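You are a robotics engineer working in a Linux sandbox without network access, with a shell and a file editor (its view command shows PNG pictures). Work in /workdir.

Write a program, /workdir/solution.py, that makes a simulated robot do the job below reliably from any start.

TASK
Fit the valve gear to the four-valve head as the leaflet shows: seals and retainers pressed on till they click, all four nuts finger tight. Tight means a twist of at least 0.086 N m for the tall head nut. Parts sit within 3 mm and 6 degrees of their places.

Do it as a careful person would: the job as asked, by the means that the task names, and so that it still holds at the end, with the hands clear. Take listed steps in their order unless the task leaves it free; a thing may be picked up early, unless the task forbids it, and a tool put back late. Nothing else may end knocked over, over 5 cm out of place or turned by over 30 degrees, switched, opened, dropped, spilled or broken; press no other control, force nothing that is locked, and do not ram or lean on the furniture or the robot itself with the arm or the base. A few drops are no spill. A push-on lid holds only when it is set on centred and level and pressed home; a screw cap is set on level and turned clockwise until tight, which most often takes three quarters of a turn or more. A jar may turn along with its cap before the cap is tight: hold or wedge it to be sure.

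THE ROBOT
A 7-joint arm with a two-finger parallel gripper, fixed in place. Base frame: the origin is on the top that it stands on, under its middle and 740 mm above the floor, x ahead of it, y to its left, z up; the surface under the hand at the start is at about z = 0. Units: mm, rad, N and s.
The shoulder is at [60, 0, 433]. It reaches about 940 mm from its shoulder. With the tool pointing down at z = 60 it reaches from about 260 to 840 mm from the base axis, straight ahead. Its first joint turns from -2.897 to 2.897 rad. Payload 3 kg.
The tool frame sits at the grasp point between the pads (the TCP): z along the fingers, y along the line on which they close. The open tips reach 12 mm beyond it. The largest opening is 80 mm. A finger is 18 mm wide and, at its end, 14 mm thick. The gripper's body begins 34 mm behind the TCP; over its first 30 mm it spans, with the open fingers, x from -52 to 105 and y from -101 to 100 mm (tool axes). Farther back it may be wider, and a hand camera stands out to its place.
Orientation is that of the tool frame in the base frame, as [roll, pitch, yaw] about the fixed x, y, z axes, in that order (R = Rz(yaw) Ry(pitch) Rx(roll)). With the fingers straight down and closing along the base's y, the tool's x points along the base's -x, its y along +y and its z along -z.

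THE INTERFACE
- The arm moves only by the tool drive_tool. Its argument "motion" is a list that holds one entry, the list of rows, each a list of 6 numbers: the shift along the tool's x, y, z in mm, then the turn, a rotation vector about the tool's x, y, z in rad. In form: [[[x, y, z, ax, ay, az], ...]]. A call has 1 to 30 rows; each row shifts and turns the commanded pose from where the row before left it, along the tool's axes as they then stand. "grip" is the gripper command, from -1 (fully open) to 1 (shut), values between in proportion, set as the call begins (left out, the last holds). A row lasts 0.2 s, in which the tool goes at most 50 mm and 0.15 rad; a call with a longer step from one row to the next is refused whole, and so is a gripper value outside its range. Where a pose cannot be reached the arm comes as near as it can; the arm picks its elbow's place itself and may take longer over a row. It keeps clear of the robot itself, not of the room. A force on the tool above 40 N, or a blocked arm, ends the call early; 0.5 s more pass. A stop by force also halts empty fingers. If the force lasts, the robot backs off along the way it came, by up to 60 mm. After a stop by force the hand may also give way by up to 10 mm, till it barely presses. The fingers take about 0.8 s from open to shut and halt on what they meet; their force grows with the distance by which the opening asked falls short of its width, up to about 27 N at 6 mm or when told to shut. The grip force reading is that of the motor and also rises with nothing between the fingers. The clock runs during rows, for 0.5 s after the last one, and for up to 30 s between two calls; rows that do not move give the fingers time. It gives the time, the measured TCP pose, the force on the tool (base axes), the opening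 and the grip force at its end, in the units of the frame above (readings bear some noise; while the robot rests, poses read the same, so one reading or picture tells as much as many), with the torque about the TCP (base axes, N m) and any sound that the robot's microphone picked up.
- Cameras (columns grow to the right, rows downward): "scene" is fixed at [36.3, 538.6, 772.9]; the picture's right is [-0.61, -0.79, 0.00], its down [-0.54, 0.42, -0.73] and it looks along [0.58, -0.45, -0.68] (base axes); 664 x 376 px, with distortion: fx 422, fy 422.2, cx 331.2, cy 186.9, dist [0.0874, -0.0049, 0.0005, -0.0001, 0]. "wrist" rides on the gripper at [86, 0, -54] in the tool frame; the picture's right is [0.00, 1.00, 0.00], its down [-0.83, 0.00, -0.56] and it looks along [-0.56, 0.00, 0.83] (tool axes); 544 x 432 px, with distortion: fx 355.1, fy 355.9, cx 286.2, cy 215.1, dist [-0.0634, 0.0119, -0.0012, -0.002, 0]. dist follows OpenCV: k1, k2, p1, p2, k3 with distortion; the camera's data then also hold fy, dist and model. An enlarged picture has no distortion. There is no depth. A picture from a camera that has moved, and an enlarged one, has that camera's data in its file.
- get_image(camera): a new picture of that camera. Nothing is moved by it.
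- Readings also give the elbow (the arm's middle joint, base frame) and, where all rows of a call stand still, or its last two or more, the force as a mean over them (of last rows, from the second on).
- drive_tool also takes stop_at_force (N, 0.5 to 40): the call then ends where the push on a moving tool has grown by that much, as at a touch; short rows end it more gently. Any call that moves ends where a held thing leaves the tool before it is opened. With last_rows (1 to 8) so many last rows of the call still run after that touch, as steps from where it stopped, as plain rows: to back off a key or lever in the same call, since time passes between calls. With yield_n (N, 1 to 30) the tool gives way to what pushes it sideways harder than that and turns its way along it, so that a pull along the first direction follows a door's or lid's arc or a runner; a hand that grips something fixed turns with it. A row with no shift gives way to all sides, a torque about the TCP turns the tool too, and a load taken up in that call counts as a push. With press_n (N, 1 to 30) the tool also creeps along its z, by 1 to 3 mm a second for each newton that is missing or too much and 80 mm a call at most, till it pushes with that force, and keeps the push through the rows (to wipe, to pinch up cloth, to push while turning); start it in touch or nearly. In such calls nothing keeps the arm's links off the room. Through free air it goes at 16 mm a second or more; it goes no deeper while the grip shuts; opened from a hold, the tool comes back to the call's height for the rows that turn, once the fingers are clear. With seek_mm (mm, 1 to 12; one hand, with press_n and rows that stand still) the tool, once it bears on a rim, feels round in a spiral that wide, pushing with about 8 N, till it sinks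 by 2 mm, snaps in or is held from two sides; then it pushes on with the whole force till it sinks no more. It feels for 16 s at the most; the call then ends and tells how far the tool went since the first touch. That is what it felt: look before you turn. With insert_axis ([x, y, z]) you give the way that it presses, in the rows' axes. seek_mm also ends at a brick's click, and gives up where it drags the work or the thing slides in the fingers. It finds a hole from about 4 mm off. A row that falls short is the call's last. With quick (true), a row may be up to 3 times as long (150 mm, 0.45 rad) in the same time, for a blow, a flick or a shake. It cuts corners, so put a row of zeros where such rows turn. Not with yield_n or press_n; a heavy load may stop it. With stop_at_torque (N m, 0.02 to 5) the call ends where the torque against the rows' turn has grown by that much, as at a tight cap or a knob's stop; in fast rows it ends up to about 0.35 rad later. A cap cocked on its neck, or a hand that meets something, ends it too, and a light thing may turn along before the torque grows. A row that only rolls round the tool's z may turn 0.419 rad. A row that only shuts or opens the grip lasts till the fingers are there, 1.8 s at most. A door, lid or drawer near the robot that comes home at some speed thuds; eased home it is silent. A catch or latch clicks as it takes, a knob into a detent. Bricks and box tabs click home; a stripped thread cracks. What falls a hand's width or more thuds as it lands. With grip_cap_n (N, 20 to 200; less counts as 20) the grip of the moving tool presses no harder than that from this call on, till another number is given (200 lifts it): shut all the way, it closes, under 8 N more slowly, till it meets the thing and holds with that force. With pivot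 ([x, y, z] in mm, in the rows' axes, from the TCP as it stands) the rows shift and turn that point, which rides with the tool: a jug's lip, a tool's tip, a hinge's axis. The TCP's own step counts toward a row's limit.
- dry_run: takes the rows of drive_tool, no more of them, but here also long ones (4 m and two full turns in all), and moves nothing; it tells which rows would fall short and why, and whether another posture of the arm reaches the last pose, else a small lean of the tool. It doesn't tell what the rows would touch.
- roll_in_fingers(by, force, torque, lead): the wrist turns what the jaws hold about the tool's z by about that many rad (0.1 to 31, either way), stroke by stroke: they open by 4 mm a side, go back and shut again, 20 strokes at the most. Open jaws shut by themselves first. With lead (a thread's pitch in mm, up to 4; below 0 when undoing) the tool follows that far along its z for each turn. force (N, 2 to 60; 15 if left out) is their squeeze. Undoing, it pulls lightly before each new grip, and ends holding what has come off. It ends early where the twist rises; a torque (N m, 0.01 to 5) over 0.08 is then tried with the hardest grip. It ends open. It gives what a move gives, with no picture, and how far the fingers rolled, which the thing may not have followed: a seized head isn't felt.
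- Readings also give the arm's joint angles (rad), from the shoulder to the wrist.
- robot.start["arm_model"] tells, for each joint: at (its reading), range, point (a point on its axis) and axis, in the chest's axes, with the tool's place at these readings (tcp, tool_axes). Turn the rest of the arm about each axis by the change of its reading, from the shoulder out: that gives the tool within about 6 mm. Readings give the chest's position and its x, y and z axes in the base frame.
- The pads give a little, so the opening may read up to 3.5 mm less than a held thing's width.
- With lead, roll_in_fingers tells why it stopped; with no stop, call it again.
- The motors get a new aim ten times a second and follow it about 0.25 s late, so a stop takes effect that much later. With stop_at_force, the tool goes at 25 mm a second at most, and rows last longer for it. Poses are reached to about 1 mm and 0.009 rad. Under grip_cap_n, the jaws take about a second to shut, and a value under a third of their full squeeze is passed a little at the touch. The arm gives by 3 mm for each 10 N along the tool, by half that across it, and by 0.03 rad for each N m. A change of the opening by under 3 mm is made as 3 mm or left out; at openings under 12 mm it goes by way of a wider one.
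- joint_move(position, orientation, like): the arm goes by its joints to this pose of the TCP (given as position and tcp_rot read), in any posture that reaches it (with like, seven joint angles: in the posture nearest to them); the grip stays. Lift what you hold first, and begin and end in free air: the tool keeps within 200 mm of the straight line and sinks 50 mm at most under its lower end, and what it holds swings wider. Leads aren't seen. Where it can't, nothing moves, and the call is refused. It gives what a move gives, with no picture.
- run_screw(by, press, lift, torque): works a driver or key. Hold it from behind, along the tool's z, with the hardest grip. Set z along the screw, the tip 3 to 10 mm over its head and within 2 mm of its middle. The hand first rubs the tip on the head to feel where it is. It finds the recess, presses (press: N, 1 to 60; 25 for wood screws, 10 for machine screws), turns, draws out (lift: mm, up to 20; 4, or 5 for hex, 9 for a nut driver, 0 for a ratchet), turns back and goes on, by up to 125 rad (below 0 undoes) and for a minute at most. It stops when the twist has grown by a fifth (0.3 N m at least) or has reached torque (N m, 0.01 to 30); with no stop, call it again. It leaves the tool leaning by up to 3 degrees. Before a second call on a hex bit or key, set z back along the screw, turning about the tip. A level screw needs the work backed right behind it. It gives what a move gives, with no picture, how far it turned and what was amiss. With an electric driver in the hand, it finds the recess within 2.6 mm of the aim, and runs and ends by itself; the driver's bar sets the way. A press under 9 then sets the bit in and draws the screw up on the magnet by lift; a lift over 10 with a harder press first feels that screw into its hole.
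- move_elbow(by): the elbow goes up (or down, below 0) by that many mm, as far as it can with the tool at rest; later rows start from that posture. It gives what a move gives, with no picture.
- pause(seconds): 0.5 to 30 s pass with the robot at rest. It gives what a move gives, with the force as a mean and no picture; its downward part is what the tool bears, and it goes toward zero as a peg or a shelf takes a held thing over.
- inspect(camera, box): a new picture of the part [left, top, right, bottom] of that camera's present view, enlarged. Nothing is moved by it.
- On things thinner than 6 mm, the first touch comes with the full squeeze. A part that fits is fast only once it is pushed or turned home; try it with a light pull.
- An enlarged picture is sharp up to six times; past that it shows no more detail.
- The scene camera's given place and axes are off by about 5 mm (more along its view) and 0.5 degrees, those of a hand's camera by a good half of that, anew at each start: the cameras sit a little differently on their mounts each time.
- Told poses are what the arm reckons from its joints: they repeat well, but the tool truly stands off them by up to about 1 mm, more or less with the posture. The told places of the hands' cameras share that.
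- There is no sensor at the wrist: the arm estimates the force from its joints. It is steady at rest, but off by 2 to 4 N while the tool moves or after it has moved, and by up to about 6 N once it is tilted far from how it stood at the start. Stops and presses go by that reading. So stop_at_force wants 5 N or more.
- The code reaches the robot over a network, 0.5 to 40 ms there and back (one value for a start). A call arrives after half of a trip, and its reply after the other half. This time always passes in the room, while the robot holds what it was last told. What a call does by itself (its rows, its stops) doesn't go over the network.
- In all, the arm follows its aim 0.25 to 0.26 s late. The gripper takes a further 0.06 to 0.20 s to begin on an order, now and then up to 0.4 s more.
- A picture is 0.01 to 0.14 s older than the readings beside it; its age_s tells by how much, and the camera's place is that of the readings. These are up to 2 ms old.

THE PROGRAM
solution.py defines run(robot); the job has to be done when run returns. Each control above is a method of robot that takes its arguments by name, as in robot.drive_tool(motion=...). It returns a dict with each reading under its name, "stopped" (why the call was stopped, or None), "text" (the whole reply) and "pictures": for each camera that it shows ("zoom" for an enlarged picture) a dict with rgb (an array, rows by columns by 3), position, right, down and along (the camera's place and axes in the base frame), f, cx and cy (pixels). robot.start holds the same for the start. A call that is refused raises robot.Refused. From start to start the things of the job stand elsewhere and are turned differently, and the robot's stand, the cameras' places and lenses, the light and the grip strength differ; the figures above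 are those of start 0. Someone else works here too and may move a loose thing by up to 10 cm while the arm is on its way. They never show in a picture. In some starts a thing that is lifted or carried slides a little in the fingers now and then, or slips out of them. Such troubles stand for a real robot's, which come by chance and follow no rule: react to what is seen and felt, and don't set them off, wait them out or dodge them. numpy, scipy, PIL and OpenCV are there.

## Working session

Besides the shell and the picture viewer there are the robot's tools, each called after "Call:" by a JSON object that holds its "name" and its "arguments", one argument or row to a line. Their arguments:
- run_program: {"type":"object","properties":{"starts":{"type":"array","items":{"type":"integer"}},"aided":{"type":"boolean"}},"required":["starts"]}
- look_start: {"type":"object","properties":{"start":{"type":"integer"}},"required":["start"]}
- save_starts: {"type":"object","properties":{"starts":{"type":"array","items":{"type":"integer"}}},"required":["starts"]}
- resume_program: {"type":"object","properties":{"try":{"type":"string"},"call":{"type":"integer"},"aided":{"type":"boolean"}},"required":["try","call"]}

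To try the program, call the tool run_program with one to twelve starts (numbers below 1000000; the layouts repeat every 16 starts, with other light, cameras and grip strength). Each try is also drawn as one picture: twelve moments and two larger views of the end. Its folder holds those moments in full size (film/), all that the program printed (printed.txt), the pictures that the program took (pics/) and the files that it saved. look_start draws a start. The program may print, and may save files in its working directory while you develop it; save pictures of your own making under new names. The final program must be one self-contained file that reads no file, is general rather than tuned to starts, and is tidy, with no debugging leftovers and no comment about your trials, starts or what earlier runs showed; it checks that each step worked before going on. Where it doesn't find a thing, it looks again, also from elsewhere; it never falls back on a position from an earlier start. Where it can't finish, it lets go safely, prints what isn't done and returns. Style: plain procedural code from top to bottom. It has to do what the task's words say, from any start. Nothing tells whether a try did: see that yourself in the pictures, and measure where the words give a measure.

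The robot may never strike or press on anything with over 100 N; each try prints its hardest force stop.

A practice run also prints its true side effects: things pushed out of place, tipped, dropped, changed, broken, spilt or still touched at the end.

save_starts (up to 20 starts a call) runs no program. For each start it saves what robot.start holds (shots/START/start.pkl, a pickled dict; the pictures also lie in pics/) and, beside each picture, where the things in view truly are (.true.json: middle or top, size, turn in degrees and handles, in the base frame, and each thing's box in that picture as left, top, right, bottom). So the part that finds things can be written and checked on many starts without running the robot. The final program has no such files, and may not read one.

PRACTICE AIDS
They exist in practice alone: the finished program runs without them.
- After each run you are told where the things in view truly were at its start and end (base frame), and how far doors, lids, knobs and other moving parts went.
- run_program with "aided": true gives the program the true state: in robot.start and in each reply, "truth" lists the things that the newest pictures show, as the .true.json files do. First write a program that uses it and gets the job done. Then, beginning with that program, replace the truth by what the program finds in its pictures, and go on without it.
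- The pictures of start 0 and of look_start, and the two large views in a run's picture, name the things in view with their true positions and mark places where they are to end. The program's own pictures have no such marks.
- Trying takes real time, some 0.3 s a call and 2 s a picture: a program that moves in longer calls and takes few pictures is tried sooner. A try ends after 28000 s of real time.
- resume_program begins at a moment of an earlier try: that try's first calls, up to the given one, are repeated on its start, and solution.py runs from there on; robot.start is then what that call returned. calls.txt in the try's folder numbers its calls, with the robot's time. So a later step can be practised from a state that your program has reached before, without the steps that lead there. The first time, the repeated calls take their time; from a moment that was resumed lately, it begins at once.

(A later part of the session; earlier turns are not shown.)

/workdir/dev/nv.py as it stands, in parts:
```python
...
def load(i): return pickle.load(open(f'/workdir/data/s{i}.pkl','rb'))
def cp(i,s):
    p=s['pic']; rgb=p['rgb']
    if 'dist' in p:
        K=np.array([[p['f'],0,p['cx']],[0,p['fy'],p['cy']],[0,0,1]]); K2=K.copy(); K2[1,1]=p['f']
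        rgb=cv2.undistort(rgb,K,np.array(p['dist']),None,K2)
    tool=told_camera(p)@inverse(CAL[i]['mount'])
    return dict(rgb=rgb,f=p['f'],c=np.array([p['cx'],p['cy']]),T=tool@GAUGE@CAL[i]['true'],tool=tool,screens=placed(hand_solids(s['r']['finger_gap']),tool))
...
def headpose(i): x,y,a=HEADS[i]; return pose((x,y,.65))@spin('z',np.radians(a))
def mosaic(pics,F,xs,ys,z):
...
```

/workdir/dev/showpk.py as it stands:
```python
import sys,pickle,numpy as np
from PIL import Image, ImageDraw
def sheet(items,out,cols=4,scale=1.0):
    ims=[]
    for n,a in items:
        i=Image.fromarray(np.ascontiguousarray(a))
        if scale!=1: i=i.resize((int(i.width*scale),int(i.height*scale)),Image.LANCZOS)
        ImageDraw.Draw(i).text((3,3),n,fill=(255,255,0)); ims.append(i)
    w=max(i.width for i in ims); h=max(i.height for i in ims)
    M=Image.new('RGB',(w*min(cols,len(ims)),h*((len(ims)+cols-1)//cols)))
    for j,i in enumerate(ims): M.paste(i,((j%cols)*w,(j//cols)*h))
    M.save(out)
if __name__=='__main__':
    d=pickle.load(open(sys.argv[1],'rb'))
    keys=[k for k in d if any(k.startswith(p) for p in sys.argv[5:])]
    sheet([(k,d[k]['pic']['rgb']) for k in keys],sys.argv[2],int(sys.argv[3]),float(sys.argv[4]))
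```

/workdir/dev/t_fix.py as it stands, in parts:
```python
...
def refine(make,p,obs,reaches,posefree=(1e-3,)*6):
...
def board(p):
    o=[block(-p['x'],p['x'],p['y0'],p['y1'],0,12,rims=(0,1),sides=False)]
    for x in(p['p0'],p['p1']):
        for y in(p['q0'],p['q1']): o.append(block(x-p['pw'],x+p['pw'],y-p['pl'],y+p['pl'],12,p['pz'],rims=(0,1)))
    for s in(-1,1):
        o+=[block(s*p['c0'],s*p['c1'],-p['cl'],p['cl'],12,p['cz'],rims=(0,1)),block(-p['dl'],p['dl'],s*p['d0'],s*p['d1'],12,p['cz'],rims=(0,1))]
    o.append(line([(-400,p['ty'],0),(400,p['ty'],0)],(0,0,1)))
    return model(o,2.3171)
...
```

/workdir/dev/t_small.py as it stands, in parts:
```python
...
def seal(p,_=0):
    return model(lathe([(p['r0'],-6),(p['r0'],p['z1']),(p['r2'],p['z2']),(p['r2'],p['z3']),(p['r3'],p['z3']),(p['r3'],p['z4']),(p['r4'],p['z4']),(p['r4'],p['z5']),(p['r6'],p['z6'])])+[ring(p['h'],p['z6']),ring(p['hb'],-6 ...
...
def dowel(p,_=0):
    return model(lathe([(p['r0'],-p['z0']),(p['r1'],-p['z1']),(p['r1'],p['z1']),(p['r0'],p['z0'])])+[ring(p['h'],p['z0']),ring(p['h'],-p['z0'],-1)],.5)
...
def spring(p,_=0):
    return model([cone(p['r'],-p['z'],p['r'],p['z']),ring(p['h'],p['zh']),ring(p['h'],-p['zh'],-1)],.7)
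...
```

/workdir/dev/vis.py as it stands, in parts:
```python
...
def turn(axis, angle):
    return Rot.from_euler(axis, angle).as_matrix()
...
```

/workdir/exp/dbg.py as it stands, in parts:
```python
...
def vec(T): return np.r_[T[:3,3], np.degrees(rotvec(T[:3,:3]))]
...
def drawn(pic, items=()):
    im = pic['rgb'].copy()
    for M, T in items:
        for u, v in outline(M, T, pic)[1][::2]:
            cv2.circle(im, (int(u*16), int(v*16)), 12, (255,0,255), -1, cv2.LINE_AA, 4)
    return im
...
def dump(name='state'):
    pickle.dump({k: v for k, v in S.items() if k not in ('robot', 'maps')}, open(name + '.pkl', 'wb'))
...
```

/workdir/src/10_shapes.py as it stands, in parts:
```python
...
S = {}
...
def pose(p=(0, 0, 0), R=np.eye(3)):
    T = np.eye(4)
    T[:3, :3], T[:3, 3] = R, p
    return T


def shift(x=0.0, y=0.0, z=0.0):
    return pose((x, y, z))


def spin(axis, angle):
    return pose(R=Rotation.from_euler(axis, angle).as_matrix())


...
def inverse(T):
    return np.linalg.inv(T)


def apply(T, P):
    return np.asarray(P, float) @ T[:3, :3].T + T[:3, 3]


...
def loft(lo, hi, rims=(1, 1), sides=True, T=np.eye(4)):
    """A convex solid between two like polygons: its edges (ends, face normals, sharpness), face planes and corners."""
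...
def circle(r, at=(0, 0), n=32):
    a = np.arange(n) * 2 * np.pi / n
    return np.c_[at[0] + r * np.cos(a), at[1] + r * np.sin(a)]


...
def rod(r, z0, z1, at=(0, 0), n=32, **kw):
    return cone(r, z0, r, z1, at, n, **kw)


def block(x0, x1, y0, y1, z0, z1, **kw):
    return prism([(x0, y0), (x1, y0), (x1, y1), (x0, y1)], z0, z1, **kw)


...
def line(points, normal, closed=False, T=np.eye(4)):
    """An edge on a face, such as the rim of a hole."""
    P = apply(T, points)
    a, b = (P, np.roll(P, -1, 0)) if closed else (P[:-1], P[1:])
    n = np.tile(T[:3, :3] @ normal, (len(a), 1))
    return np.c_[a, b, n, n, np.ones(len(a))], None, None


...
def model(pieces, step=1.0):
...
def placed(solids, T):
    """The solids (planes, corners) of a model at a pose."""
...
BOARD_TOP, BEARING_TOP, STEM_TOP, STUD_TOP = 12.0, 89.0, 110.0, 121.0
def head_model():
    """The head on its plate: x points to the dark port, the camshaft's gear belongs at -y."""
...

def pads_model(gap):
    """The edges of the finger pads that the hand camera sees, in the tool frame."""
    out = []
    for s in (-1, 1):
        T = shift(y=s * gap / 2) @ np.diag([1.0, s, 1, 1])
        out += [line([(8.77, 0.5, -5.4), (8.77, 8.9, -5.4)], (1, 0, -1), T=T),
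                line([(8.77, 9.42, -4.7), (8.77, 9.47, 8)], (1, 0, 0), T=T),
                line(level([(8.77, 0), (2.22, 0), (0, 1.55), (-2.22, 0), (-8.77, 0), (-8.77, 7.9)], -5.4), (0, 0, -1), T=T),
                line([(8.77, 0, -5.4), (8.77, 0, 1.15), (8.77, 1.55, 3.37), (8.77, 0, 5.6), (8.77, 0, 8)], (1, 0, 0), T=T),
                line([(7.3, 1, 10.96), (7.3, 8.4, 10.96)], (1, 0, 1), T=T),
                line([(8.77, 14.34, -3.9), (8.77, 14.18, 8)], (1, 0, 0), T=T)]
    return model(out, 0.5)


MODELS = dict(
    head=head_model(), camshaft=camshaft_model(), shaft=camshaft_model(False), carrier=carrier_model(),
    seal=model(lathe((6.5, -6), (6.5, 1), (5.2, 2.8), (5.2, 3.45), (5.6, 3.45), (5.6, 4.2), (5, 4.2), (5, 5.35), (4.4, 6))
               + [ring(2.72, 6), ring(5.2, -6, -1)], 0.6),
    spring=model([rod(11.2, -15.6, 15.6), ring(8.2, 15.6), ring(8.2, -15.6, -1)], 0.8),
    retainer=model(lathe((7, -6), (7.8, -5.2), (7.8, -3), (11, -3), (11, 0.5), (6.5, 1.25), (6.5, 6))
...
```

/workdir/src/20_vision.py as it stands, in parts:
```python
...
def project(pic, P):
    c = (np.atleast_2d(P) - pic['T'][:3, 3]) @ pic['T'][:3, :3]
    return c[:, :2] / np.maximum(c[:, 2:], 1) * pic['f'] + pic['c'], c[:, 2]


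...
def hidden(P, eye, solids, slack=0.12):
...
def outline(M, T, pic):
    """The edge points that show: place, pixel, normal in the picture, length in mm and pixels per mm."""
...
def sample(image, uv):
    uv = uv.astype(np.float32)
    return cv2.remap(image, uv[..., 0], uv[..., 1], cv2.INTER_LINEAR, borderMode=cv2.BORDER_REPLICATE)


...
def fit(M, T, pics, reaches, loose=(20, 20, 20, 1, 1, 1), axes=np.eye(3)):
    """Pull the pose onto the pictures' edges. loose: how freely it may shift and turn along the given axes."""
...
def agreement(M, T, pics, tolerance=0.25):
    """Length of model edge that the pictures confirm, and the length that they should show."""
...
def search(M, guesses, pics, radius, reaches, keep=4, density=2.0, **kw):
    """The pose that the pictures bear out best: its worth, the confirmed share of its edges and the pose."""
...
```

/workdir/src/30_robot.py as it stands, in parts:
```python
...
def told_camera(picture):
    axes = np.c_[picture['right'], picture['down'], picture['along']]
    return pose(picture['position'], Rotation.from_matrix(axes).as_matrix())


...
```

View /workdir/start0/pics/000_scene.png

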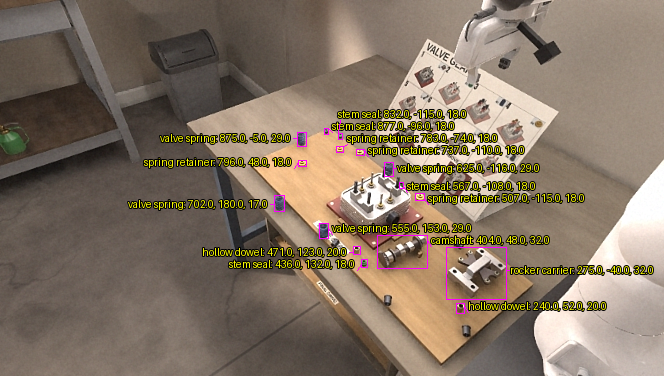

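View /workdir/start0/pics/000_wrist.png

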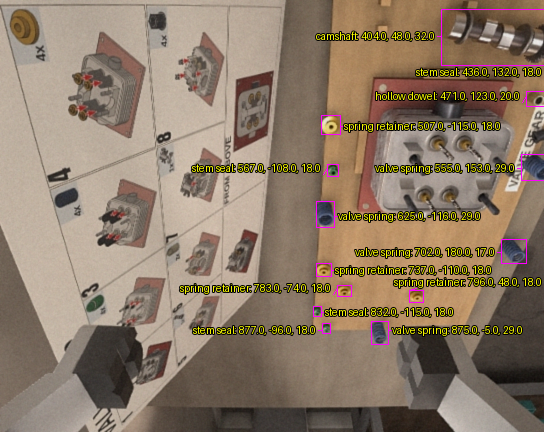

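```bash
cd /workdir/dev && cat > /tmp/l.py <<'E'
import sys; sys.path.insert(0,'/workdir/dev')
from nv import *
d=load(0); print(d.keys()); print(d['truth'] if not isinstance(d['truth'],dict) else list(d['truth'].items())[:3])
E
python3 /tmp/l.py | cut -c1-2500; cat mkparts.py t_small.py | head -90
```

```text
dict_keys(['board', 'sv0', 'sv0_0', 'sv0_1', 'sv0_2', 'sv0_3', 'sv1', 'sv1_0', 'sv1_1', 'sv1_2', 'sv1_3', 'sv2', 'sv2_0', 'sv2_1', 'sv2_2', 'sv2_3', 'head0', 'head1', 'head2', 'head3', 'head4', 'fl', 'fr', 'p0', 'q1', 'p1', 'q2', 'p2', 'q3', 'p3', 'q4', 'p4', 'p5', 'p6', 'p7', 'q8', 'p8', 'p9', 'p10', 'q11', 'p11', 'q12', 'p12', 'q13', 'p13', 'q14', 'p14', 'q15', 'p15', 'truth', 'start'])
[{'name': 'valve spring', 'centre': [702.0, 180.0, 17.0], 'size': [23.0, 23.0, 34.0], 'yaw': -33.0, 'tilt': 0, 'foot_top_z': [0.0, 34.0]}, {'name': 'valve spring', 'centre': [625.0, -116.0, 29.0], 'size': [23.0, 23.0, 34.0], 'yaw': -119.0, 'tilt': 0, 'foot_top_z': [12.0, 46.0]}, {'name': 'valve spring', 'centre': [875.0, -5.0, 29.0], 'size': [23.0, 23.0, 34.0], 'yaw': 36.0, 'tilt': 0, 'foot_top_z': [12.0, 46.0]}, {'name': 'valve spring', 'centre': [555.0, 153.0, 29.0], 'size': [23.0, 23.0, 34.0], 'yaw': -93.0, 'tilt': 0, 'foot_top_z': [12.0, 46.0]}, {'name': 'camshaft', 'centre': [404.0, 48.0, 32.0], 'size': [35.0, 109.0, 35.0], 'yaw': 172.0, 'tilt': 3, 'foot_top_z': [12.0, 53.0]}, {'name': 'hollow dowel', 'centre': [240.0, 52.0, 20.0], 'size': [12.0, 12.0, 16.0], 'yaw': -64.0, 'tilt': 0, 'foot_top_z': [12.0, 28.0]}, {'name': 'hollow dowel', 'centre': [471.0, 123.0, 20.0], 'size': [12.0, 12.0, 16.0], 'yaw': 87.0, 'tilt': 0, 'foot_top_z': [12.0, 28.0]}, {'name': 'rocker carrier', 'centre': [275.0, -40.0, 32.0], 'size': [76.0, 104.0, 40.0], 'yaw': 180.0, 'tilt': 0, 'foot_top_z': [12.0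, 52.0]}, {'name': 'stem seal', 'centre': [436.0, 132.0, 18.0], 'size': [13.0, 13.0, 12.0], 'yaw': -91.0, 'tilt': 0, 'foot_top_z': [12.0, 24.0]}, {'name': 'spring retainer', 'centre': [783.0, -74.0, 18.0], 'size': [22.0, 22.0, 12.0], 'yaw': 55.0, 'tilt': 0, 'foot_top_z': [12.0, 24.0]}, {'name': 'stem seal', 'centre': [567.0, -108.0, 18.0], 'size': [13.0, 13.0, 12.0], 'yaw': 160.0, 'tilt': 0, 'foot_top_z': [12.0, 24.0]}, {'name': 'spring retainer', 'centre': [737.0, -110.0, 18.0], 'size': [22.0, 22.0, 12.0], 'yaw': 154.0, 'tilt': 0, 'foot_top_z': [12.0, 24.0]}, {'name': 'stem seal', 'centre': [877.0, -96.0, 18.0], 'size': [13.0, 13.0, 12.0], 'yaw': -39.0, 'tilt': 0, 'foot_top_z': [12.0, 24.0]}, {'name': 'spring retainer', 'centre': [507.0, -115.0, 18.0], 'size': [22.0, 22.0, 12.0], 'yaw': 158.0, 'tilt': 0, 'foot_top_z': [12.0, 24.0]}, {'name': 'stem seal', 'centre': [832.0, -115.0, 18.0], 'size': [13.0, 13.0, 12.0], 'yaw': -5.0, 'tilt': 0, 'foot_top_z': [12.0, 24.0]}, {'name': 'spring retainer', 'centre': [796.0, 48.0, 18.0], 'size': [22.0, 22.0, 12.0], 'yaw': -61.0, 'tilt': 0, 'foot_top_z': [12.0, 24.0]}]
from dv import *
G=unvec(np.r_[-.22,.16,.23,-.0011,-.0012,-.0025])
out=[]
for i in range(16):
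    d=load(i)
    for k in d:
        if k[0] in 'pq' and k[1:].isdigit():
            p=cp(i,d[k]); p['T']=p['tool']@G@np.linalg.inv(p['tool'])@p['T']
            out.append((i,k,d[k]['truth'],p))
pickle.dump(out,open('../data/parts.pkl','wb'))
print(len(out)); print(out[0][2])
from dv import *
def lathe(pr,rims=None):
    o=[]
    for k,((r0,z0),(r1,z1)) in enumerate(zip(pr,pr[1:])):
        if z1-z0>1e-3: o.append(cone(r0,z0,r1,z1,rims=(k==0 or abs(pr[k-1][1]-z0)<1e-3,1)))
    return o
def seal(p,_=0):
    return model(lathe([(p['r0'],-6),(p['r0'],p['z1']),(p['r2'],p['z2']),(p['r2'],p['z3']),(p['r3'],p['z3']),(p['r3'],p['z4']),(p['r4'],p['z4']),(p['r4'],p['z5']),(p['r6'],p['z6'])])+[ring(p['h'],p['z6']),ring(p['hb'],-6,-1)],.5)
def ret(p,_=0):
    return model(lathe([(p['r0'],-6),(p['r1'],p['z1']),(p['r1'],p['z2']),(p['r2'],p['z2']),(p['r2'],p['z3']),(p['r4'],p['z4']),(p['r4'],p['z5'])])+[ring(p['h'],p['z5']),ring(p['hb'],-6,-1)],.5)
def dowel(p,_=0):
    return model(lathe([(p['r0'],-p['z0']),(p['r1'],-p['z1']),(p['r1'],p['z1']),(p['r0'],p['z0'])])+[ring(p['h'],p['z0']),ring(p['h'],-p['z0'],-1)],.5)
def nut(p,_=0):
    return model([cone(p['rf'],-p['z0'],p['rf'],p['z1']),cone(p['r'],p['z1'],p['r'],p['z0'],n=6,rims=(0,1)),ring(p['h'],p['z0']),ring(p['hb'],-p['z0'],-1)],.5)
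def spring(p,_=0):
    return model([cone(p['r'],-p['z'],p['r'],p['z']),ring(p['h'],p['zh']),ring(p['h'],-p['zh'],-1)],.7)
K={'stem seal':(seal,dict(r0=6.5,z1=1,r2=5,z2=2.4,z3=3.2,r3=5.5,z4=4.2,r4=5,z5=5.2,r6=4.2,z6=6,h=2.7,hb=4.9)),
 'spring retainer':(ret,dict(r0=7,r1=7.6,z1=-5.2,z2=-3.5,r2=11,z3=-.5,r4=6.5,z4=1,z5=6,h=2.7,hb=3.4)),
 'hollow dowel':(dowel,dict(r0=5.4,r1=6,z0=8,z1=7.4,h=4.7)),
 'tall head nut':(nut,dict(rf=8.2,z0=8,z1=-6.5,r=7.5,h=4,hb=4)),
 'valve spring':(spring,dict(r=11.3,z=15.6,h=8.2,zh=15.5))}
if __name__=='__main__':
  L=pickle.load(open('../data/parts.pkl','rb')); ims=[]
  for nm in sys.argv[1:]:
    nm=[k for k in K if nm in k][-1]
    make,p=K[nm]; M=make(p); obs=[]; fs=[]
    S=[s for s in L if s[2]['name']==nm]
    S=[s for s in S if s[2]['tilt']>10]+[s for s in S if s[2]['tilt']<=10][::3]
    for i,k,t,pic in S:
        tl=np.radians(t['tilt'])
        G=[pose(np.add(t['centre'],(0,0,.7)),turn('z',a)@turn('y',tl)@turn('z',np.pi/6)) for a in (np.arange(36)*np.pi/18 if 10<t['tilt']<170 else [0])]
        s,f,T=search(M,G,[pic],5,[1,.7,.5,.3,.2,.2],keep=3,density=4,loose=(3,3,.5,.1,.1,.1) if 10<t['tilt']<170 else (3,3,.3,.003,.003,.003))
        fs.append(f)
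        if f>0.35: obs.append([T,[pic],0])
    print(nm,np.round(fs,2))
    shapefit(make,p,obs,[.4,.3,.3,.2,.2,.15,.15],loose=(1,1,.02,.02,.02,.02))
    M=make(p)
    ims+=[('',draw(o[1][0],[(M,o[0])],1.3)[80:480,150:560]) for o in (obs[1],obs[3],obs[-1],obs[-3])]
  sheet(ims,'/tmp/m.png',4,0.9)
```

```bash
cd /workdir/dev && cat > t_mos.py <<'E'
from nv import *
ims=[]
for i in map(int,sys.argv[1:]):
    d=load(i); P=[cp(i,d[k]) for k in d if k.startswith('sv') and '_' in k]
    ims.append((str(i),mosaic(P,headpose(i),np.arange(-450,450,1.2),np.arange(330,-260,-1.2),12)))
sheet(ims,'/tmp/m.png',2)
E
python3 t_mos.py 1 2 4 6 && cat showpk.py | head -30
```

```text
import sys,pickle,numpy as np
from PIL import Image, ImageDraw
def sheet(items,out,cols=4,scale=1.0):
    ims=[]
    for n,a in items:
        i=Image.fromarray(np.ascontiguousarray(a))
        if scale!=1: i=i.resize((int(i.width*scale),int(i.height*scale)),Image.LANCZOS)
        ImageDraw.Draw(i).text((3,3),n,fill=(255,255,0)); ims.append(i)
    w=max(i.width for i in ims); h=max(i.height for i in ims)
    M=Image.new('RGB',(w*min(cols,len(ims)),h*((len(ims)+cols-1)//cols)))
    for j,i in enumerate(ims): M.paste(i,((j%cols)*w,(j//cols)*h))
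    M.save(out)
if __name__=='__main__':
    d=pickle.load(open(sys.argv[1],'rb'))
    keys=[k for k in d if any(k.startswith(p) for p in sys.argv[5:])]
    sheet([(k,d[k]['pic']['rgb']) for k in keys],sys.argv[2],int(sys.argv[3]),float(sys.argv[4]))
```

View /tmp/m.png

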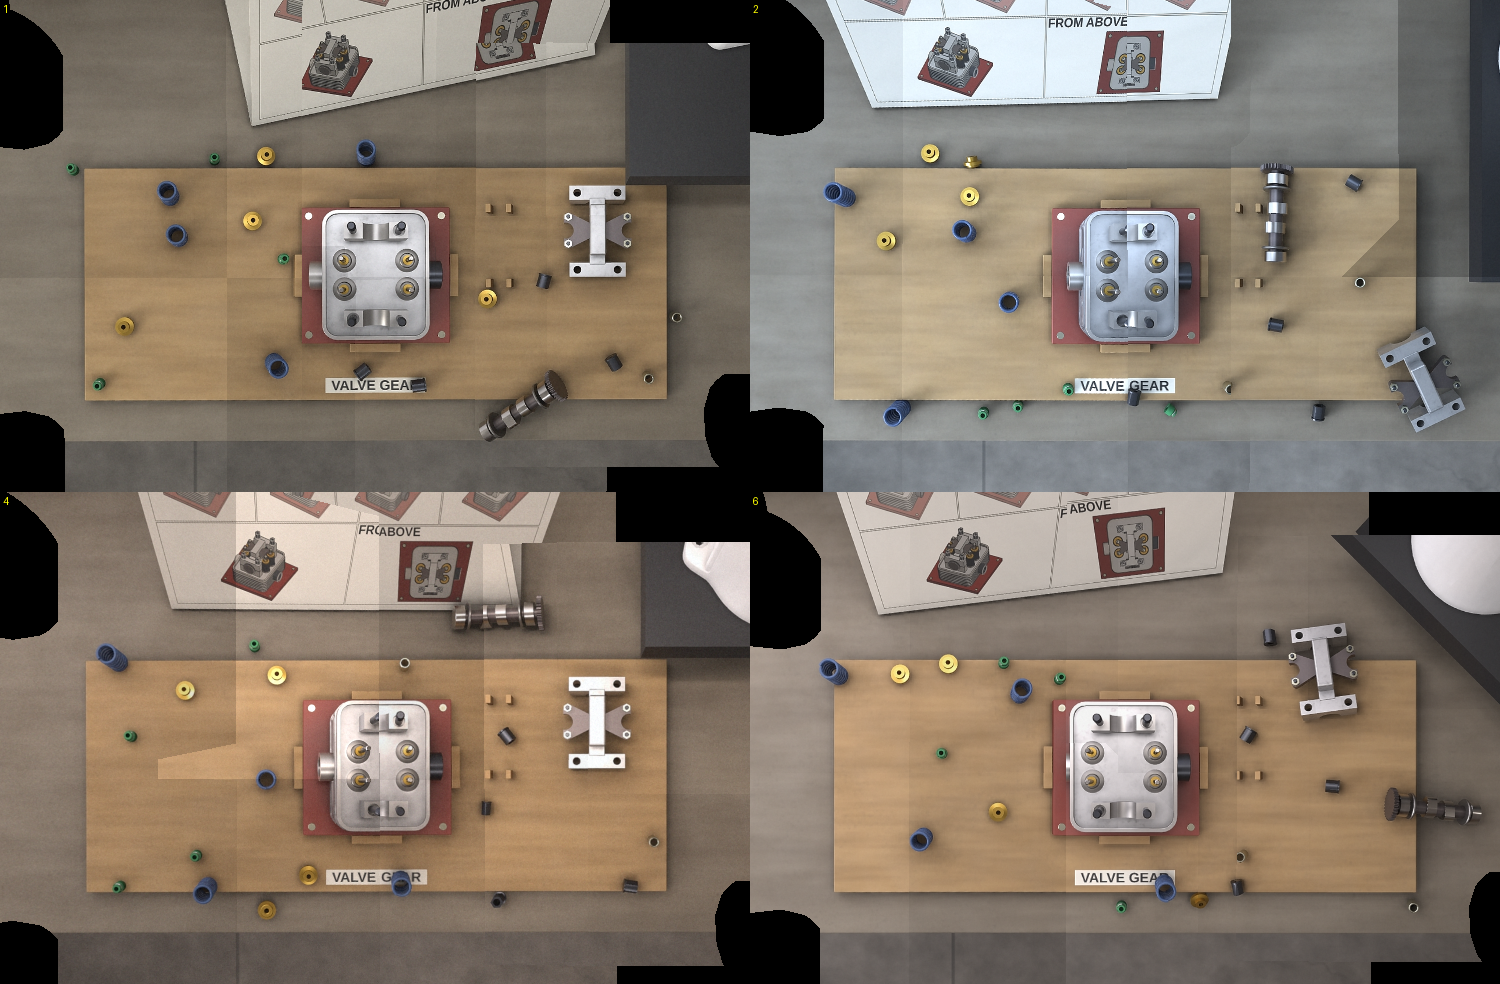

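```bash
cd /workdir/dev && cat > t_leaf.py <<'E'
from nv import *
exec(open('t_fix.py').read().split('def board(p)')[0].split('from nv import *')[1])
def undist(p):
    K=np.array([[p['f'],0,p['cx']],[0,p['fy'],p['cy']],[0,0,1]]); K2=K.copy(); K2[1,1]=p['f']
    return dict(rgb=cv2.undistort(p['rgb'],K,np.array(p['dist']),None,K2),f=p['f'],c=np.array([p['cx'],p['cy']]),T=told_camera(p),screens=[])
def leaf(p):
    F=shift(z=p['z'])@spin('x',p['t'])
    return model([line([(-p['w'],0,0),(p['w'],0,0),(p['w'],p['h'],0),(-p['w'],p['h'],0)],(0,0,1),True,F)],3.1171)
G={1:((-148,180),(264,264)),2:((-302,201.6),(112,212)),4:((-243,190),(176,190)),6:((-296,184),(117,233))}
p=dict(w=209,h=295,t=np.radians(55),z=2.)
ims=[]
for i,(a,b) in G.items():
    d=load(i); P=[cp(i,d[k]) for k in d if k.startswith('sv') and '_' in k]; sc=undist(d['start']['pictures']['scene'])
    a,b=np.array(a),np.array(b); T=headpose(i)@pose((*(a+b)/2,0))@spin('z',np.arctan2(*(b-a)[::-1]))
    best=max((agreement(leaf({**p,'t':t}),T,P,3)[0],t) for t in np.radians(np.arange(35,80,1.5)))
    q={**p,'t':best[1]}; o=[[T,P+[sc]]]
    refine(leaf,q,o,[10,8,6,4,3,2,1,1],(10,10,1e-3,1e-5,1e-5,.1)); print(i,np.degrees(q['t']),vec(inverse(headpose(i))@o[0][0]))
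    ims.append((str(i),drawn(sc,[(leaf(q),o[0][0])])))
sheet(ims,'/tmp/m.png',2)
E
python3 t_leaf.py
```

```text
w=211.95(0.10) h=290.30(0.19) t=1.05(0.00) z=-2.88(0.26)
1 59.99987321683615 [ 54.01 228.81  -0.    -0.     0.    11.99]
w=209.60(0.06) h=280.36(0.15) t=1.04(0.00) z=8.50(0.19)
2 59.5874166932761 [-96.87 208.83   0.    -0.     0.     1.5 ]
w=212.50(0.12) h=307.23(0.12) t=0.88(0.00) z=-8.66(0.19)
4 50.31999838763695 [-33.83 199.09  -0.    -0.    -0.    -0.5 ]
w=208.61(0.10) h=299.90(0.24) t=1.17(0.00) z=-3.13(0.24)
6 67.01193898563149 [-89.45 215.89  -0.    -0.     0.     7.03]
```

View /tmp/m.png

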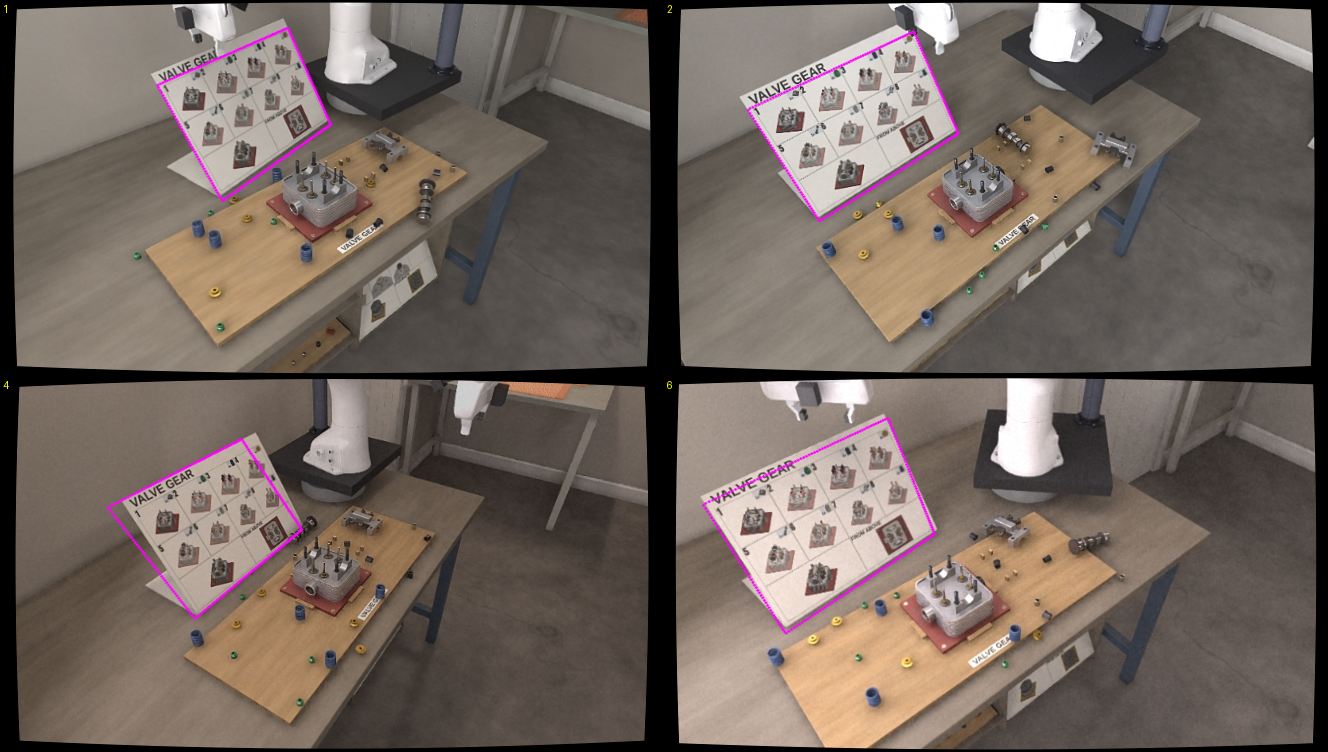

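```bash
cd /workdir/dev && python3 - <<'E'
s=open('t_leaf.py').read().split("p=dict(w=209")[0]
s+='''
p=dict(w=209.6,h=315,t=np.radians(60),z=3.)
ims=[];O=[]
for i,(a,b) in G.items():
    d=load(i); P=[cp(i,d[k]) for k in d if k.startswith('sv') and '_' in k]; sc=undist(d['start']['pictures']['scene'])
    a,b=np.array(a),np.array(b); T=headpose(i)@pose((*(a+b)/2,0))@spin('z',np.arctan2(*(b-a)[::-1]))
    T=fit(leaf(p),T,P,[8,6,4,3,2,1],(10,10,1e-3,1e-5,1e-5,.1)); O.append([T,P+[sc]])
refine(leaf,p,O,[4,3,2,2,1,1],(10,10,1e-3,1e-5,1e-5,.1)); print(np.degrees(p['t']))
for i,(T,P) in zip(G,O):
    print(vec(inverse(headpose(i))@T)); ims.append((str(i),drawn(P[-1],[(leaf(p),T)])[:260,60:400]))
ims+=[('',drawn(O[2][1][k],[(leaf(p),O[2][0])])[::2,::2]) for k in range(12) if len(outline(leaf(p),O[2][0],O[2][1][k])[0])>20][:4]
sheet(ims,'/tmp/m.png',4)
'''
open('t_leaf.py','w').write(s)
E
python3 t_leaf.py
```

```text
w=210.04(0.04) h=314.11(0.08) t=1.05(0.00) z=0.71(0.12)
60.32418479946619
[ 57.33 228.15  -0.    -0.     0.    12.5 ]
[-95.69 212.24   0.     0.    -0.     1.51]
[-37.73 194.62  -0.    -0.    -0.    -0.1 ]
[-90.67 213.81  -0.     0.    -0.     7.01]
```

View /tmp/m.png

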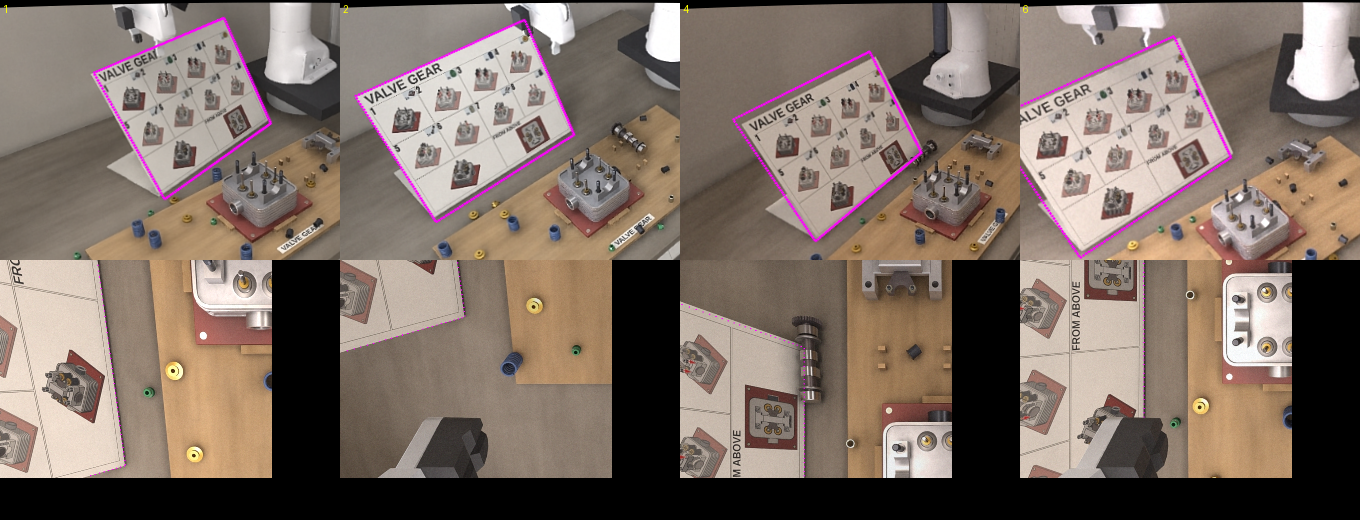

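```bash
cd /workdir/dev && cat > t_col.py <<'E'
from nv import *
out={}
im=np.full((700,900,3),255,np.uint8)
col={'stem seal':(0,170,0),'valve spring':(0,0,255),'spring retainer':(230,170,0),'tall head nut':(0,0,0),'hollow dowel':(255,0,255),'table':(130,130,130),'wood':(150,70,0)}
TR={}
for i in range(16):
    d=load(i); P=[cp(i,d[k]) for k in d if k.startswith('sv') and '_' in k]; H=headpose(i)
    TR[i]=d['truth']
    m=np.log(mosaic(P,H,np.arange(-340,340,5.),np.arange(-120,120,5.),12)+8.); wood=np.median(m.reshape(-1,3),0)
    t=np.median(np.log(mosaic(P,H,np.arange(-340,340,5.),np.arange(-195,-160,5.),0)+8.).reshape(-1,3),0)
    L=[('table',t-wood)]
    for th in d['truth']:
        if th['name'] in col:
            for p in P:
                uv,z=project(p,th['centre']); u,v=uv[0]; r=p['f']/z[0]*th['size'][0]*0.45
                if 20<u<520 and 20<v<410 and not hidden(np.array([th['centre']]),p['T'][:3,3],p['screens']+placed(MODELS['head']['solids'],H),-8)[0]:
                    Y,X=np.mgrid[:p['rgb'].shape[0],:p['rgb'].shape[1]]; px=p['rgb'][(X-u)**2+(Y-v)**2<r*r]
                    L.append((th['name'],np.log(px.mean(0)+8)-wood))
    print(i,np.exp(wood)-8,t-wood,P[0]['rgb'].shape,round(P[0]['f']),len(d['truth']))
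    for n,c in L:
        out.setdefault(n,[]).append((c[0]-c[1],c[1]-c[2],c[1]))
        cv2.circle(im,(int(600+500*(c[0]-c[1])),int(300-400*(c[1]-c[2]))),2,col[n],-1)
cv2.line(im,(600,0),(600,700),(200,200,200));cv2.line(im,(0,300),(900,300),(200,200,200))
for n,v in out.items(): print(n,len(v),np.percentile(v,[1,10,50,90,99],axis=0).T)
cv2.imwrite('/tmp/m.png',im[...,::-1]); pickle.dump(TR,open('../data/truth.pkl','wb'))
E
python3 t_col.py
```

```text
0 [172. 136.  97.] [-0.34 -0.25 -0.08] (435, 544, 3) 642 16
1 [149. 123.  91.] [-0.23 -0.12  0.05] (435, 544, 3) 642 16
2 [165. 151. 125.] [-0.18 -0.09  0.08] (435, 544, 3) 642 16
3 [157. 147. 122.] [-0.24 -0.15  0.  ] (435, 544, 3) 642 17
4 [166. 132.  96.] [-0.28 -0.17  0.  ] (435, 544, 3) 642 16
5 [163. 123.  91.] [-0.12 -0.02  0.17] (435, 544, 3) 642 17
6 [163. 133. 100.] [-0.24 -0.14  0.04] (435, 544, 3) 642 16
7 [144. 115.  87.] [-0.24 -0.13  0.05] (435, 544, 3) 642 16
8 [177. 142. 104.] [-0.26 -0.17  0.  ] (435, 544, 3) 642 16
9 [172. 143. 104.] [-0.2  -0.1   0.07] (435, 544, 3) 642 16
10 [128. 103.  79.] [-0.1  -0.01  0.14] (435, 544, 3) 642 17
11 [185. 147. 110.] [-0.21 -0.12  0.04] (435, 544, 3) 642 17
12 [149. 121.  90.] [-0.22 -0.11  0.05] (435, 544, 3) 642 17
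13 [155. 121.  85.] [-0.25 -0.13  0.04] (435, 544, 3) 642 16
14 [148. 119.  88.] [-0.15 -0.06  0.12] (435, 544, 3) 642 16
15 [148. 130. 106.] [-0.13 -0.04  0.11] (435, 544, 3) 642 16
table 16 [[-0.12 -0.11 -0.1  -0.09 -0.09]
 [-0.18 -0.18 -0.17 -0.15 -0.15]
 [-0.24 -0.17 -0.12 -0.03 -0.01]]
valve spring 120 [[-0.37 -0.34 -0.28 -0.22 -0.18]
 [-0.59 -0.55 -0.5  -0.44 -0.39]
 [-0.91 -0.82 -0.71 -0.54 -0.36]]
hollow dowel 62 [[-0.17 -0.14 -0.09 -0.05 -0.02]
 [-0.19 -0.14 -0.1  -0.04 -0.03]
 [-0.72 -0.63 -0.45 -0.2   0.24]]
stem seal 105 [[-0.7  -0.63 -0.6  -0.55 -0.48]
 [-0.02  0.01  0.04  0.08  0.15]
 [-0.4  -0.33 -0.23 -0.12  0.15]]
spring retainer 107 [[-0.16 -0.1   0.01  0.05  0.06]
 [ 0.07  0.21  0.4   0.45  0.48]
 [-0.45 -0.19  0.09  0.36  0.45]]
tall head nut 10 [[-0.18 -0.17 -0.16 -0.15 -0.15]
 [-0.33 -0.33 -0.32 -0.31 -0.28]
 [-0.99 -0.88 -0.7  -0.51 -0.5 ]]
```

View /tmp/m.png

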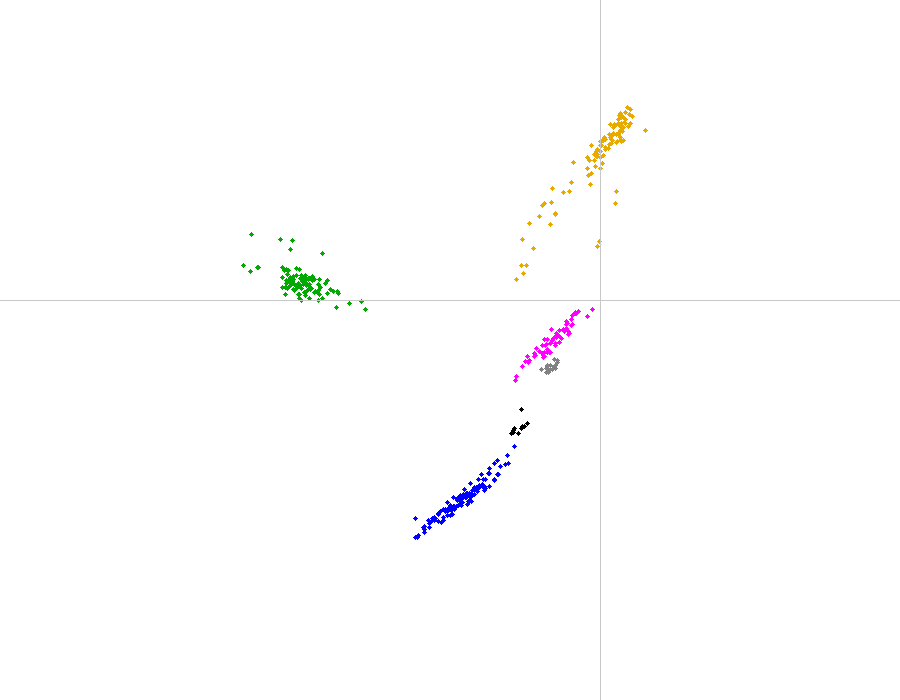

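```bash
cd /workdir
python3 - <<'E'
s=open('/workdir/src/10_shapes.py').read()
new='''def board_model():
    """The board with its cleats and pegs, in the frame of the head that it carries."""
    out = [block(-349.2, 349.2, -149, 129, -1, BOARD_TOP, rims=(0, 1), sides=False)]
    out += [block(x - 2.8, x + 2.8, y - 4.9, y + 4.9, BOARD_TOP, 24.2, rims=(0, 1)) for x in (138, 162) for y in (-9, 79)]
    for s in (-1, 1):
        out += [block(s * 88.7, s * 98.4, -24.7, 24.7, BOARD_TOP, 19, rims=(0, 1)),
                block(-30, 30, s * 80.7, s * 90.2, BOARD_TOP, 19, rims=(0, 1))]
    return model(out, 2)


def leaflet_model():
    """The leaning card with the room behind it. The origin is in the middle of its foot."""
    lean = spin('x', np.pi / 3)
    frames = [line([(d - 210, d, 0), (210 - d, d, 0), (210 - d, 315 - e, 0), (d - 210, 315 - e, 0)], (0, 0, 1), True, lean)
              for d, e in ((0, 0), (5.5, 33))]
    side = [(0, 0), (157.5, 272.8), (165, 272.8), (165, 0)]
    return model(frames + [loft(*([(x, y, z) for y, z in side] for x in (-210, 210)), rims=(0, 0), sides=False)], 4)


def pads_model(gap):'''
s=s.replace('def pads_model(gap):',new,1).replace("    head=head_model(), camshaft","    head=head_model(), board=board_model(), leaflet=leaflet_model(),\n    camshaft")
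s=s.replace("'''","'''")
s=s.rstrip()+'''
STAND = [block(-200, 148, -132, 219, 0, 101)[1:], rod(85, 100, 330, (55, 0), 12)[1:]]
'''+'\n\n'
open('/workdir/src/10_shapes.py','w').write(s)
E
cat > src/40_scene.py <<'E'
# ---------------------------------------------------------------- finding the board, the head and the leaflet

def straightened(picture):
    """A whole picture of a camera, without its lens's distortion."""
    K = np.array([[picture['f'], 0, picture['cx']], [0, picture['f'], picture['cy']], [0, 0, 1]])
    lens = K.copy()
    lens[1, 1] = picture['fy']
    return dict(rgb=cv2.undistort(picture['rgb'], lens, np.array(picture['dist']), None, K), f=picture['f'], c=K[:2, 2],
                T=told_camera(picture), screens=[])


def colours(pic, P):
    """The picture's log colours at a grid of points, and which of the points it shows."""
    uv, depth = project(pic, P.reshape(-1, 3))
    rgb = sample(pic['rgb'], np.clip(uv, -9, 9999).reshape(*P.shape[:2], 2))
    seen = np.all((uv > 0) & (uv < np.array(pic['rgb'].shape[1::-1]) - 1), 1) & (depth > 50)
    return np.log(rgb.astype(np.float32) + 8), seen.reshape(P.shape[:2]) & rgb.any(2)


def spot_board(pics):
    """The rough pose of the wooden board with the head's red plate in its middle, up to half a turn."""
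    xs, ys = np.arange(-300, 1100, 5.0), np.arange(-1000, 1000, 5.0)
    P = np.dstack([*np.meshgrid(xs, ys), np.full((len(ys), len(xs)), 14.0)])
    wood, red, count = np.zeros((3, len(ys), len(xs)), np.float32)
    for pic in pics:
        L, seen = colours(pic, P)
        if seen.any():
            L = cv2.GaussianBlur(L, (3, 3), 0)
            warm, yellow = ((d - np.median(d[seen])) for d in (L[..., 0] - L[..., 1], L[..., 1] - L[..., 2]))
            wood += seen * np.where((yellow > 0.12) & (warm > 0.03) & (warm < 0.35), 1, -0.5)
            red += seen * (warm > 0.25) * (yellow < 0.12)
            count += seen
    X, Y = np.meshgrid(*[np.arange(-90, 91) * 5.0] * 2)
    found = []
    for a in np.radians(np.arange(0, 180, 2.5)):
        u, v = np.abs(X * np.cos(a) + Y * np.sin(a)), np.abs(Y * np.cos(a) - X * np.sin(a))
        plate, board, border = (u < 90) & (v < 90), (u < 355) & (v < 143), (u < 385) & (v < 173)
        worth = sum(cv2.filter2D(m / np.maximum(count, 1), -1, k.astype(np.float32), borderType=cv2.BORDER_CONSTANT)
                    for m, k in ((wood, 2.0 * board - border - plate), (red, 3.0 * plate)))
        _, best, _, (i, j) = cv2.minMaxLoc(worth)
        found.append((best, shift(xs[i], ys[j], 0.65) @ spin('z', a)))
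    return max(found, key=lambda c: c[0])[1]


def match_head(rough, pic):
    """The head's pose, turned so that x points to its dark port, or None."""
    _, share, T = search(MODELS['head'], [rough @ spin('z', a) for a in (-0.08, 0, 0.08)], [pic], 45,
                         [2, 1.5, 1, 0.6, 0.4, 0.3], keep=3, density=1.5, loose=(20, 20, 0.3, 0.001, 0.001, 0.2))
    port = np.array([[(x, y, 44 + np.sqrt(15 ** 2 - y ** 2)) for x in (66, 67.5, 69)] for y in range(-8, 9, 2)])
    dark, bright = (np.median(colours(pic, apply(T, port * (s, 1, 1)))[0]) for s in (1, -1))
    print(round(share,2), round(bright-dark,2))
    if share < 0.55 or abs(bright - dark) < 0.2:
        return None
    return T if dark < bright else T @ spin('z', np.pi)


def match_leaflet(scene, pics):
    """The leaflet's pose behind the board, or None."""
    M = MODELS['leaflet']
    guesses = [S['board'] @ shift(x, 220) @ spin('z', a) for x in (-120, 0, 120) for a in np.arange(-0.35, 0.36, 0.05)]
    T = search(M, guesses, [scene], 90, [8, 6, 4], keep=5, density=0.35, loose=(30, 30, 0.01, 1e-4, 1e-4, 0.1))[2]
    guesses = [T @ shift(x, y) for x in (-8, 8) for y in (-10, -5, 0, 5, 10)]
    fits = [fit(M, G, pics, [6, 4, 2, 1], (20, 20, 0.01, 1e-4, 1e-4, 0.05)) for G in guesses]
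    share, T = max(((np.divide(*agreement(M, T, pics, 1.0)), T) for T in fits), key=lambda c: c[0])
    print(round(share,2))
    return T if share > 0.4 else None


E
cat > dev/t_scene.py <<'E'
from nv import *
ims=[];LF={}
for i in range(16):
    d=load(i); sc=straightened(d['start']['pictures']['scene']); t0=time.time()
    R=spot_board([sc]); e=vec(inverse(headpose(i))@R); print(i,'rough',e[[0,1,5]],end=' ')
    p=cp(i,d['head0']); print('eye',apply(inverse(headpose(i)),p['T'][:3,3]),end=' ')
    H=match_head(R,p); print('   ',None if H is None else vec(inverse(headpose(i))@H),end=' ')
    S['board']=headpose(i); P=[cp(i,d[k]) for k in ('sv0','sv1','sv2')]
    L=match_leaflet(sc,P); LF[i]=L
    if L is not None: print('   ',vec(inverse(headpose(i))@L)[[0,1,5]],round(time.time()-t0,1)); ims.append((str(i),drawn(P[1],[(MODELS['leaflet'],L)])))
pickle.dump(LF,open('../data/leaf.pkl','wb'))
sheet(ims,'/tmp/m.png',4,.6)
E
cd dev && python3 t_scene.py | paste - - - 
```

```text
0 rough [  -5.  -20. -180.] eye [ -1.97 -20.17 318.14] 0.85 -0.9	    [-0.27  0.05 -0.45  0.01  0.06  0.01] 0.66	    [-38.73 198.83  -6.61] 1.9
1 rough [  -5.   -5. -180.] eye [ -4.48  -4.69 311.99] 0.88 -0.94	    [-0.31 -0.62 -0.06  0.01  0.1   0.08] 0.53	    [ 61.6  227.27  10.87] 1.9
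2 rough [   5.    0. -180.] eye [  2.29  -0.49 313.87] 0.87 -1.12	    [-0.32 -0.12 -0.34 -0.    0.06 -0.17] 0.72	    [-98.55 212.93   1.55] 1.9
3 rough [ -15.  -15. -180.] eye [-14.93 -11.32 315.76] 0.85 -0.98	    [-0.63 -0.05 -0.38 -0.02  0.11 -0.  ] 0.78	    [ 24.04 216.08  -4.34] 1.8
4 rough [  0. -15.   0.] eye [  5.87 -14.56 310.22] 0.84 1.01	    [ 0.75 -0.35 -0.67  0.03  0.04  0.2 ] 0.63	    [-31.57 190.35  -0.51] 1.8
5 rough [   0.  -20. -180.] eye [ -0.64 -14.6  305.8 ] 0.78 -1.02	    [-0.28 -0.15  0.03 -0.03  0.04 -0.07] 0.72	    [-110.73  211.28   -5.33] 1.8
6 rough [ 8.7 -8.7  0. ] eye [  8.59  -6.42 312.96] 0.84 1.08	    [-0.8  -0.38 -0.04  0.01  0.14 -0.05] 0.77	    [-89.48 209.84   6.88] 1.7
7 rough [  0. -10.   0.] eye [ -0.24  -6.36 312.09] 0.77 0.99	    [ 0.67 -0.17 -0.05  0.    0.01 -0.  ] 0.39	8 rough [   0.  -10. -180.] eye [  7.39  -8.1  312.29] 0.84 -0.91
    [-0.24 -0.24 -0.33  0.03  0.05 -0.01] 0.54	    [-84.26 223.82  -4.53] 1.8	9 rough [ -8.98 -12.23   0.  ] eye [ -6.58 -15.2  317.03] 0.84 1.03
    [ 0.11  0.29 -0.59  0.04  0.06  0.  ] 0.66	    [-66.42 187.51   2.12] 1.8	10 rough [-11.53  -5.16   0.  ] eye [-13.81  -5.99 315.31] 0.78 0.96
    [-0.23 -0.21  0.27 -0.02  0.03 -0.01] 0.62	    [ 26.55 215.88 -11.27] 1.9	11 rough [-10.96  -8.84   0.  ] eye [ -3.93  -9.59 318.24] 0.83 1.14
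    [ 0.35  0.04  0.7  -0.01  0.09  0.09] 0.17	12 rough [ 12.16 -19.8    0.  ] eye [ 10.45 -13.54 320.49] 0.87 0.9	    [-0.47 -0.19 -0.43  0.02  0.13  0.02] 0.65
    [ 15.42 184.95  -4.45] 1.8	13 rough [  10.    0. -180.] eye [ 11.03   1.02 316.17] 0.86 -0.94	    [ 0.2  -0.21 -0.05 -0.01 -0.    0.02] 0.7
    [-88.07 193.99  -2.76] 1.9	14 rough [  -5.  -15. -180.] eye [ -4.52 -14.64 317.97] 0.85 -0.86	    [-0.33  0.25 -0.19  0.04  0.04  0.05] 0.75
    [-38.24 189.79  -2.76] 1.8	15 rough [  -5.  -10. -180.] eye [ -5.74 -11.56 313.9 ] 0.84 -0.97	    [-0.31 -0.16  0.52 -0.04  0.05  0.07] 0.49
    [ 55.48 220.25  -8.84] 1.8		
```

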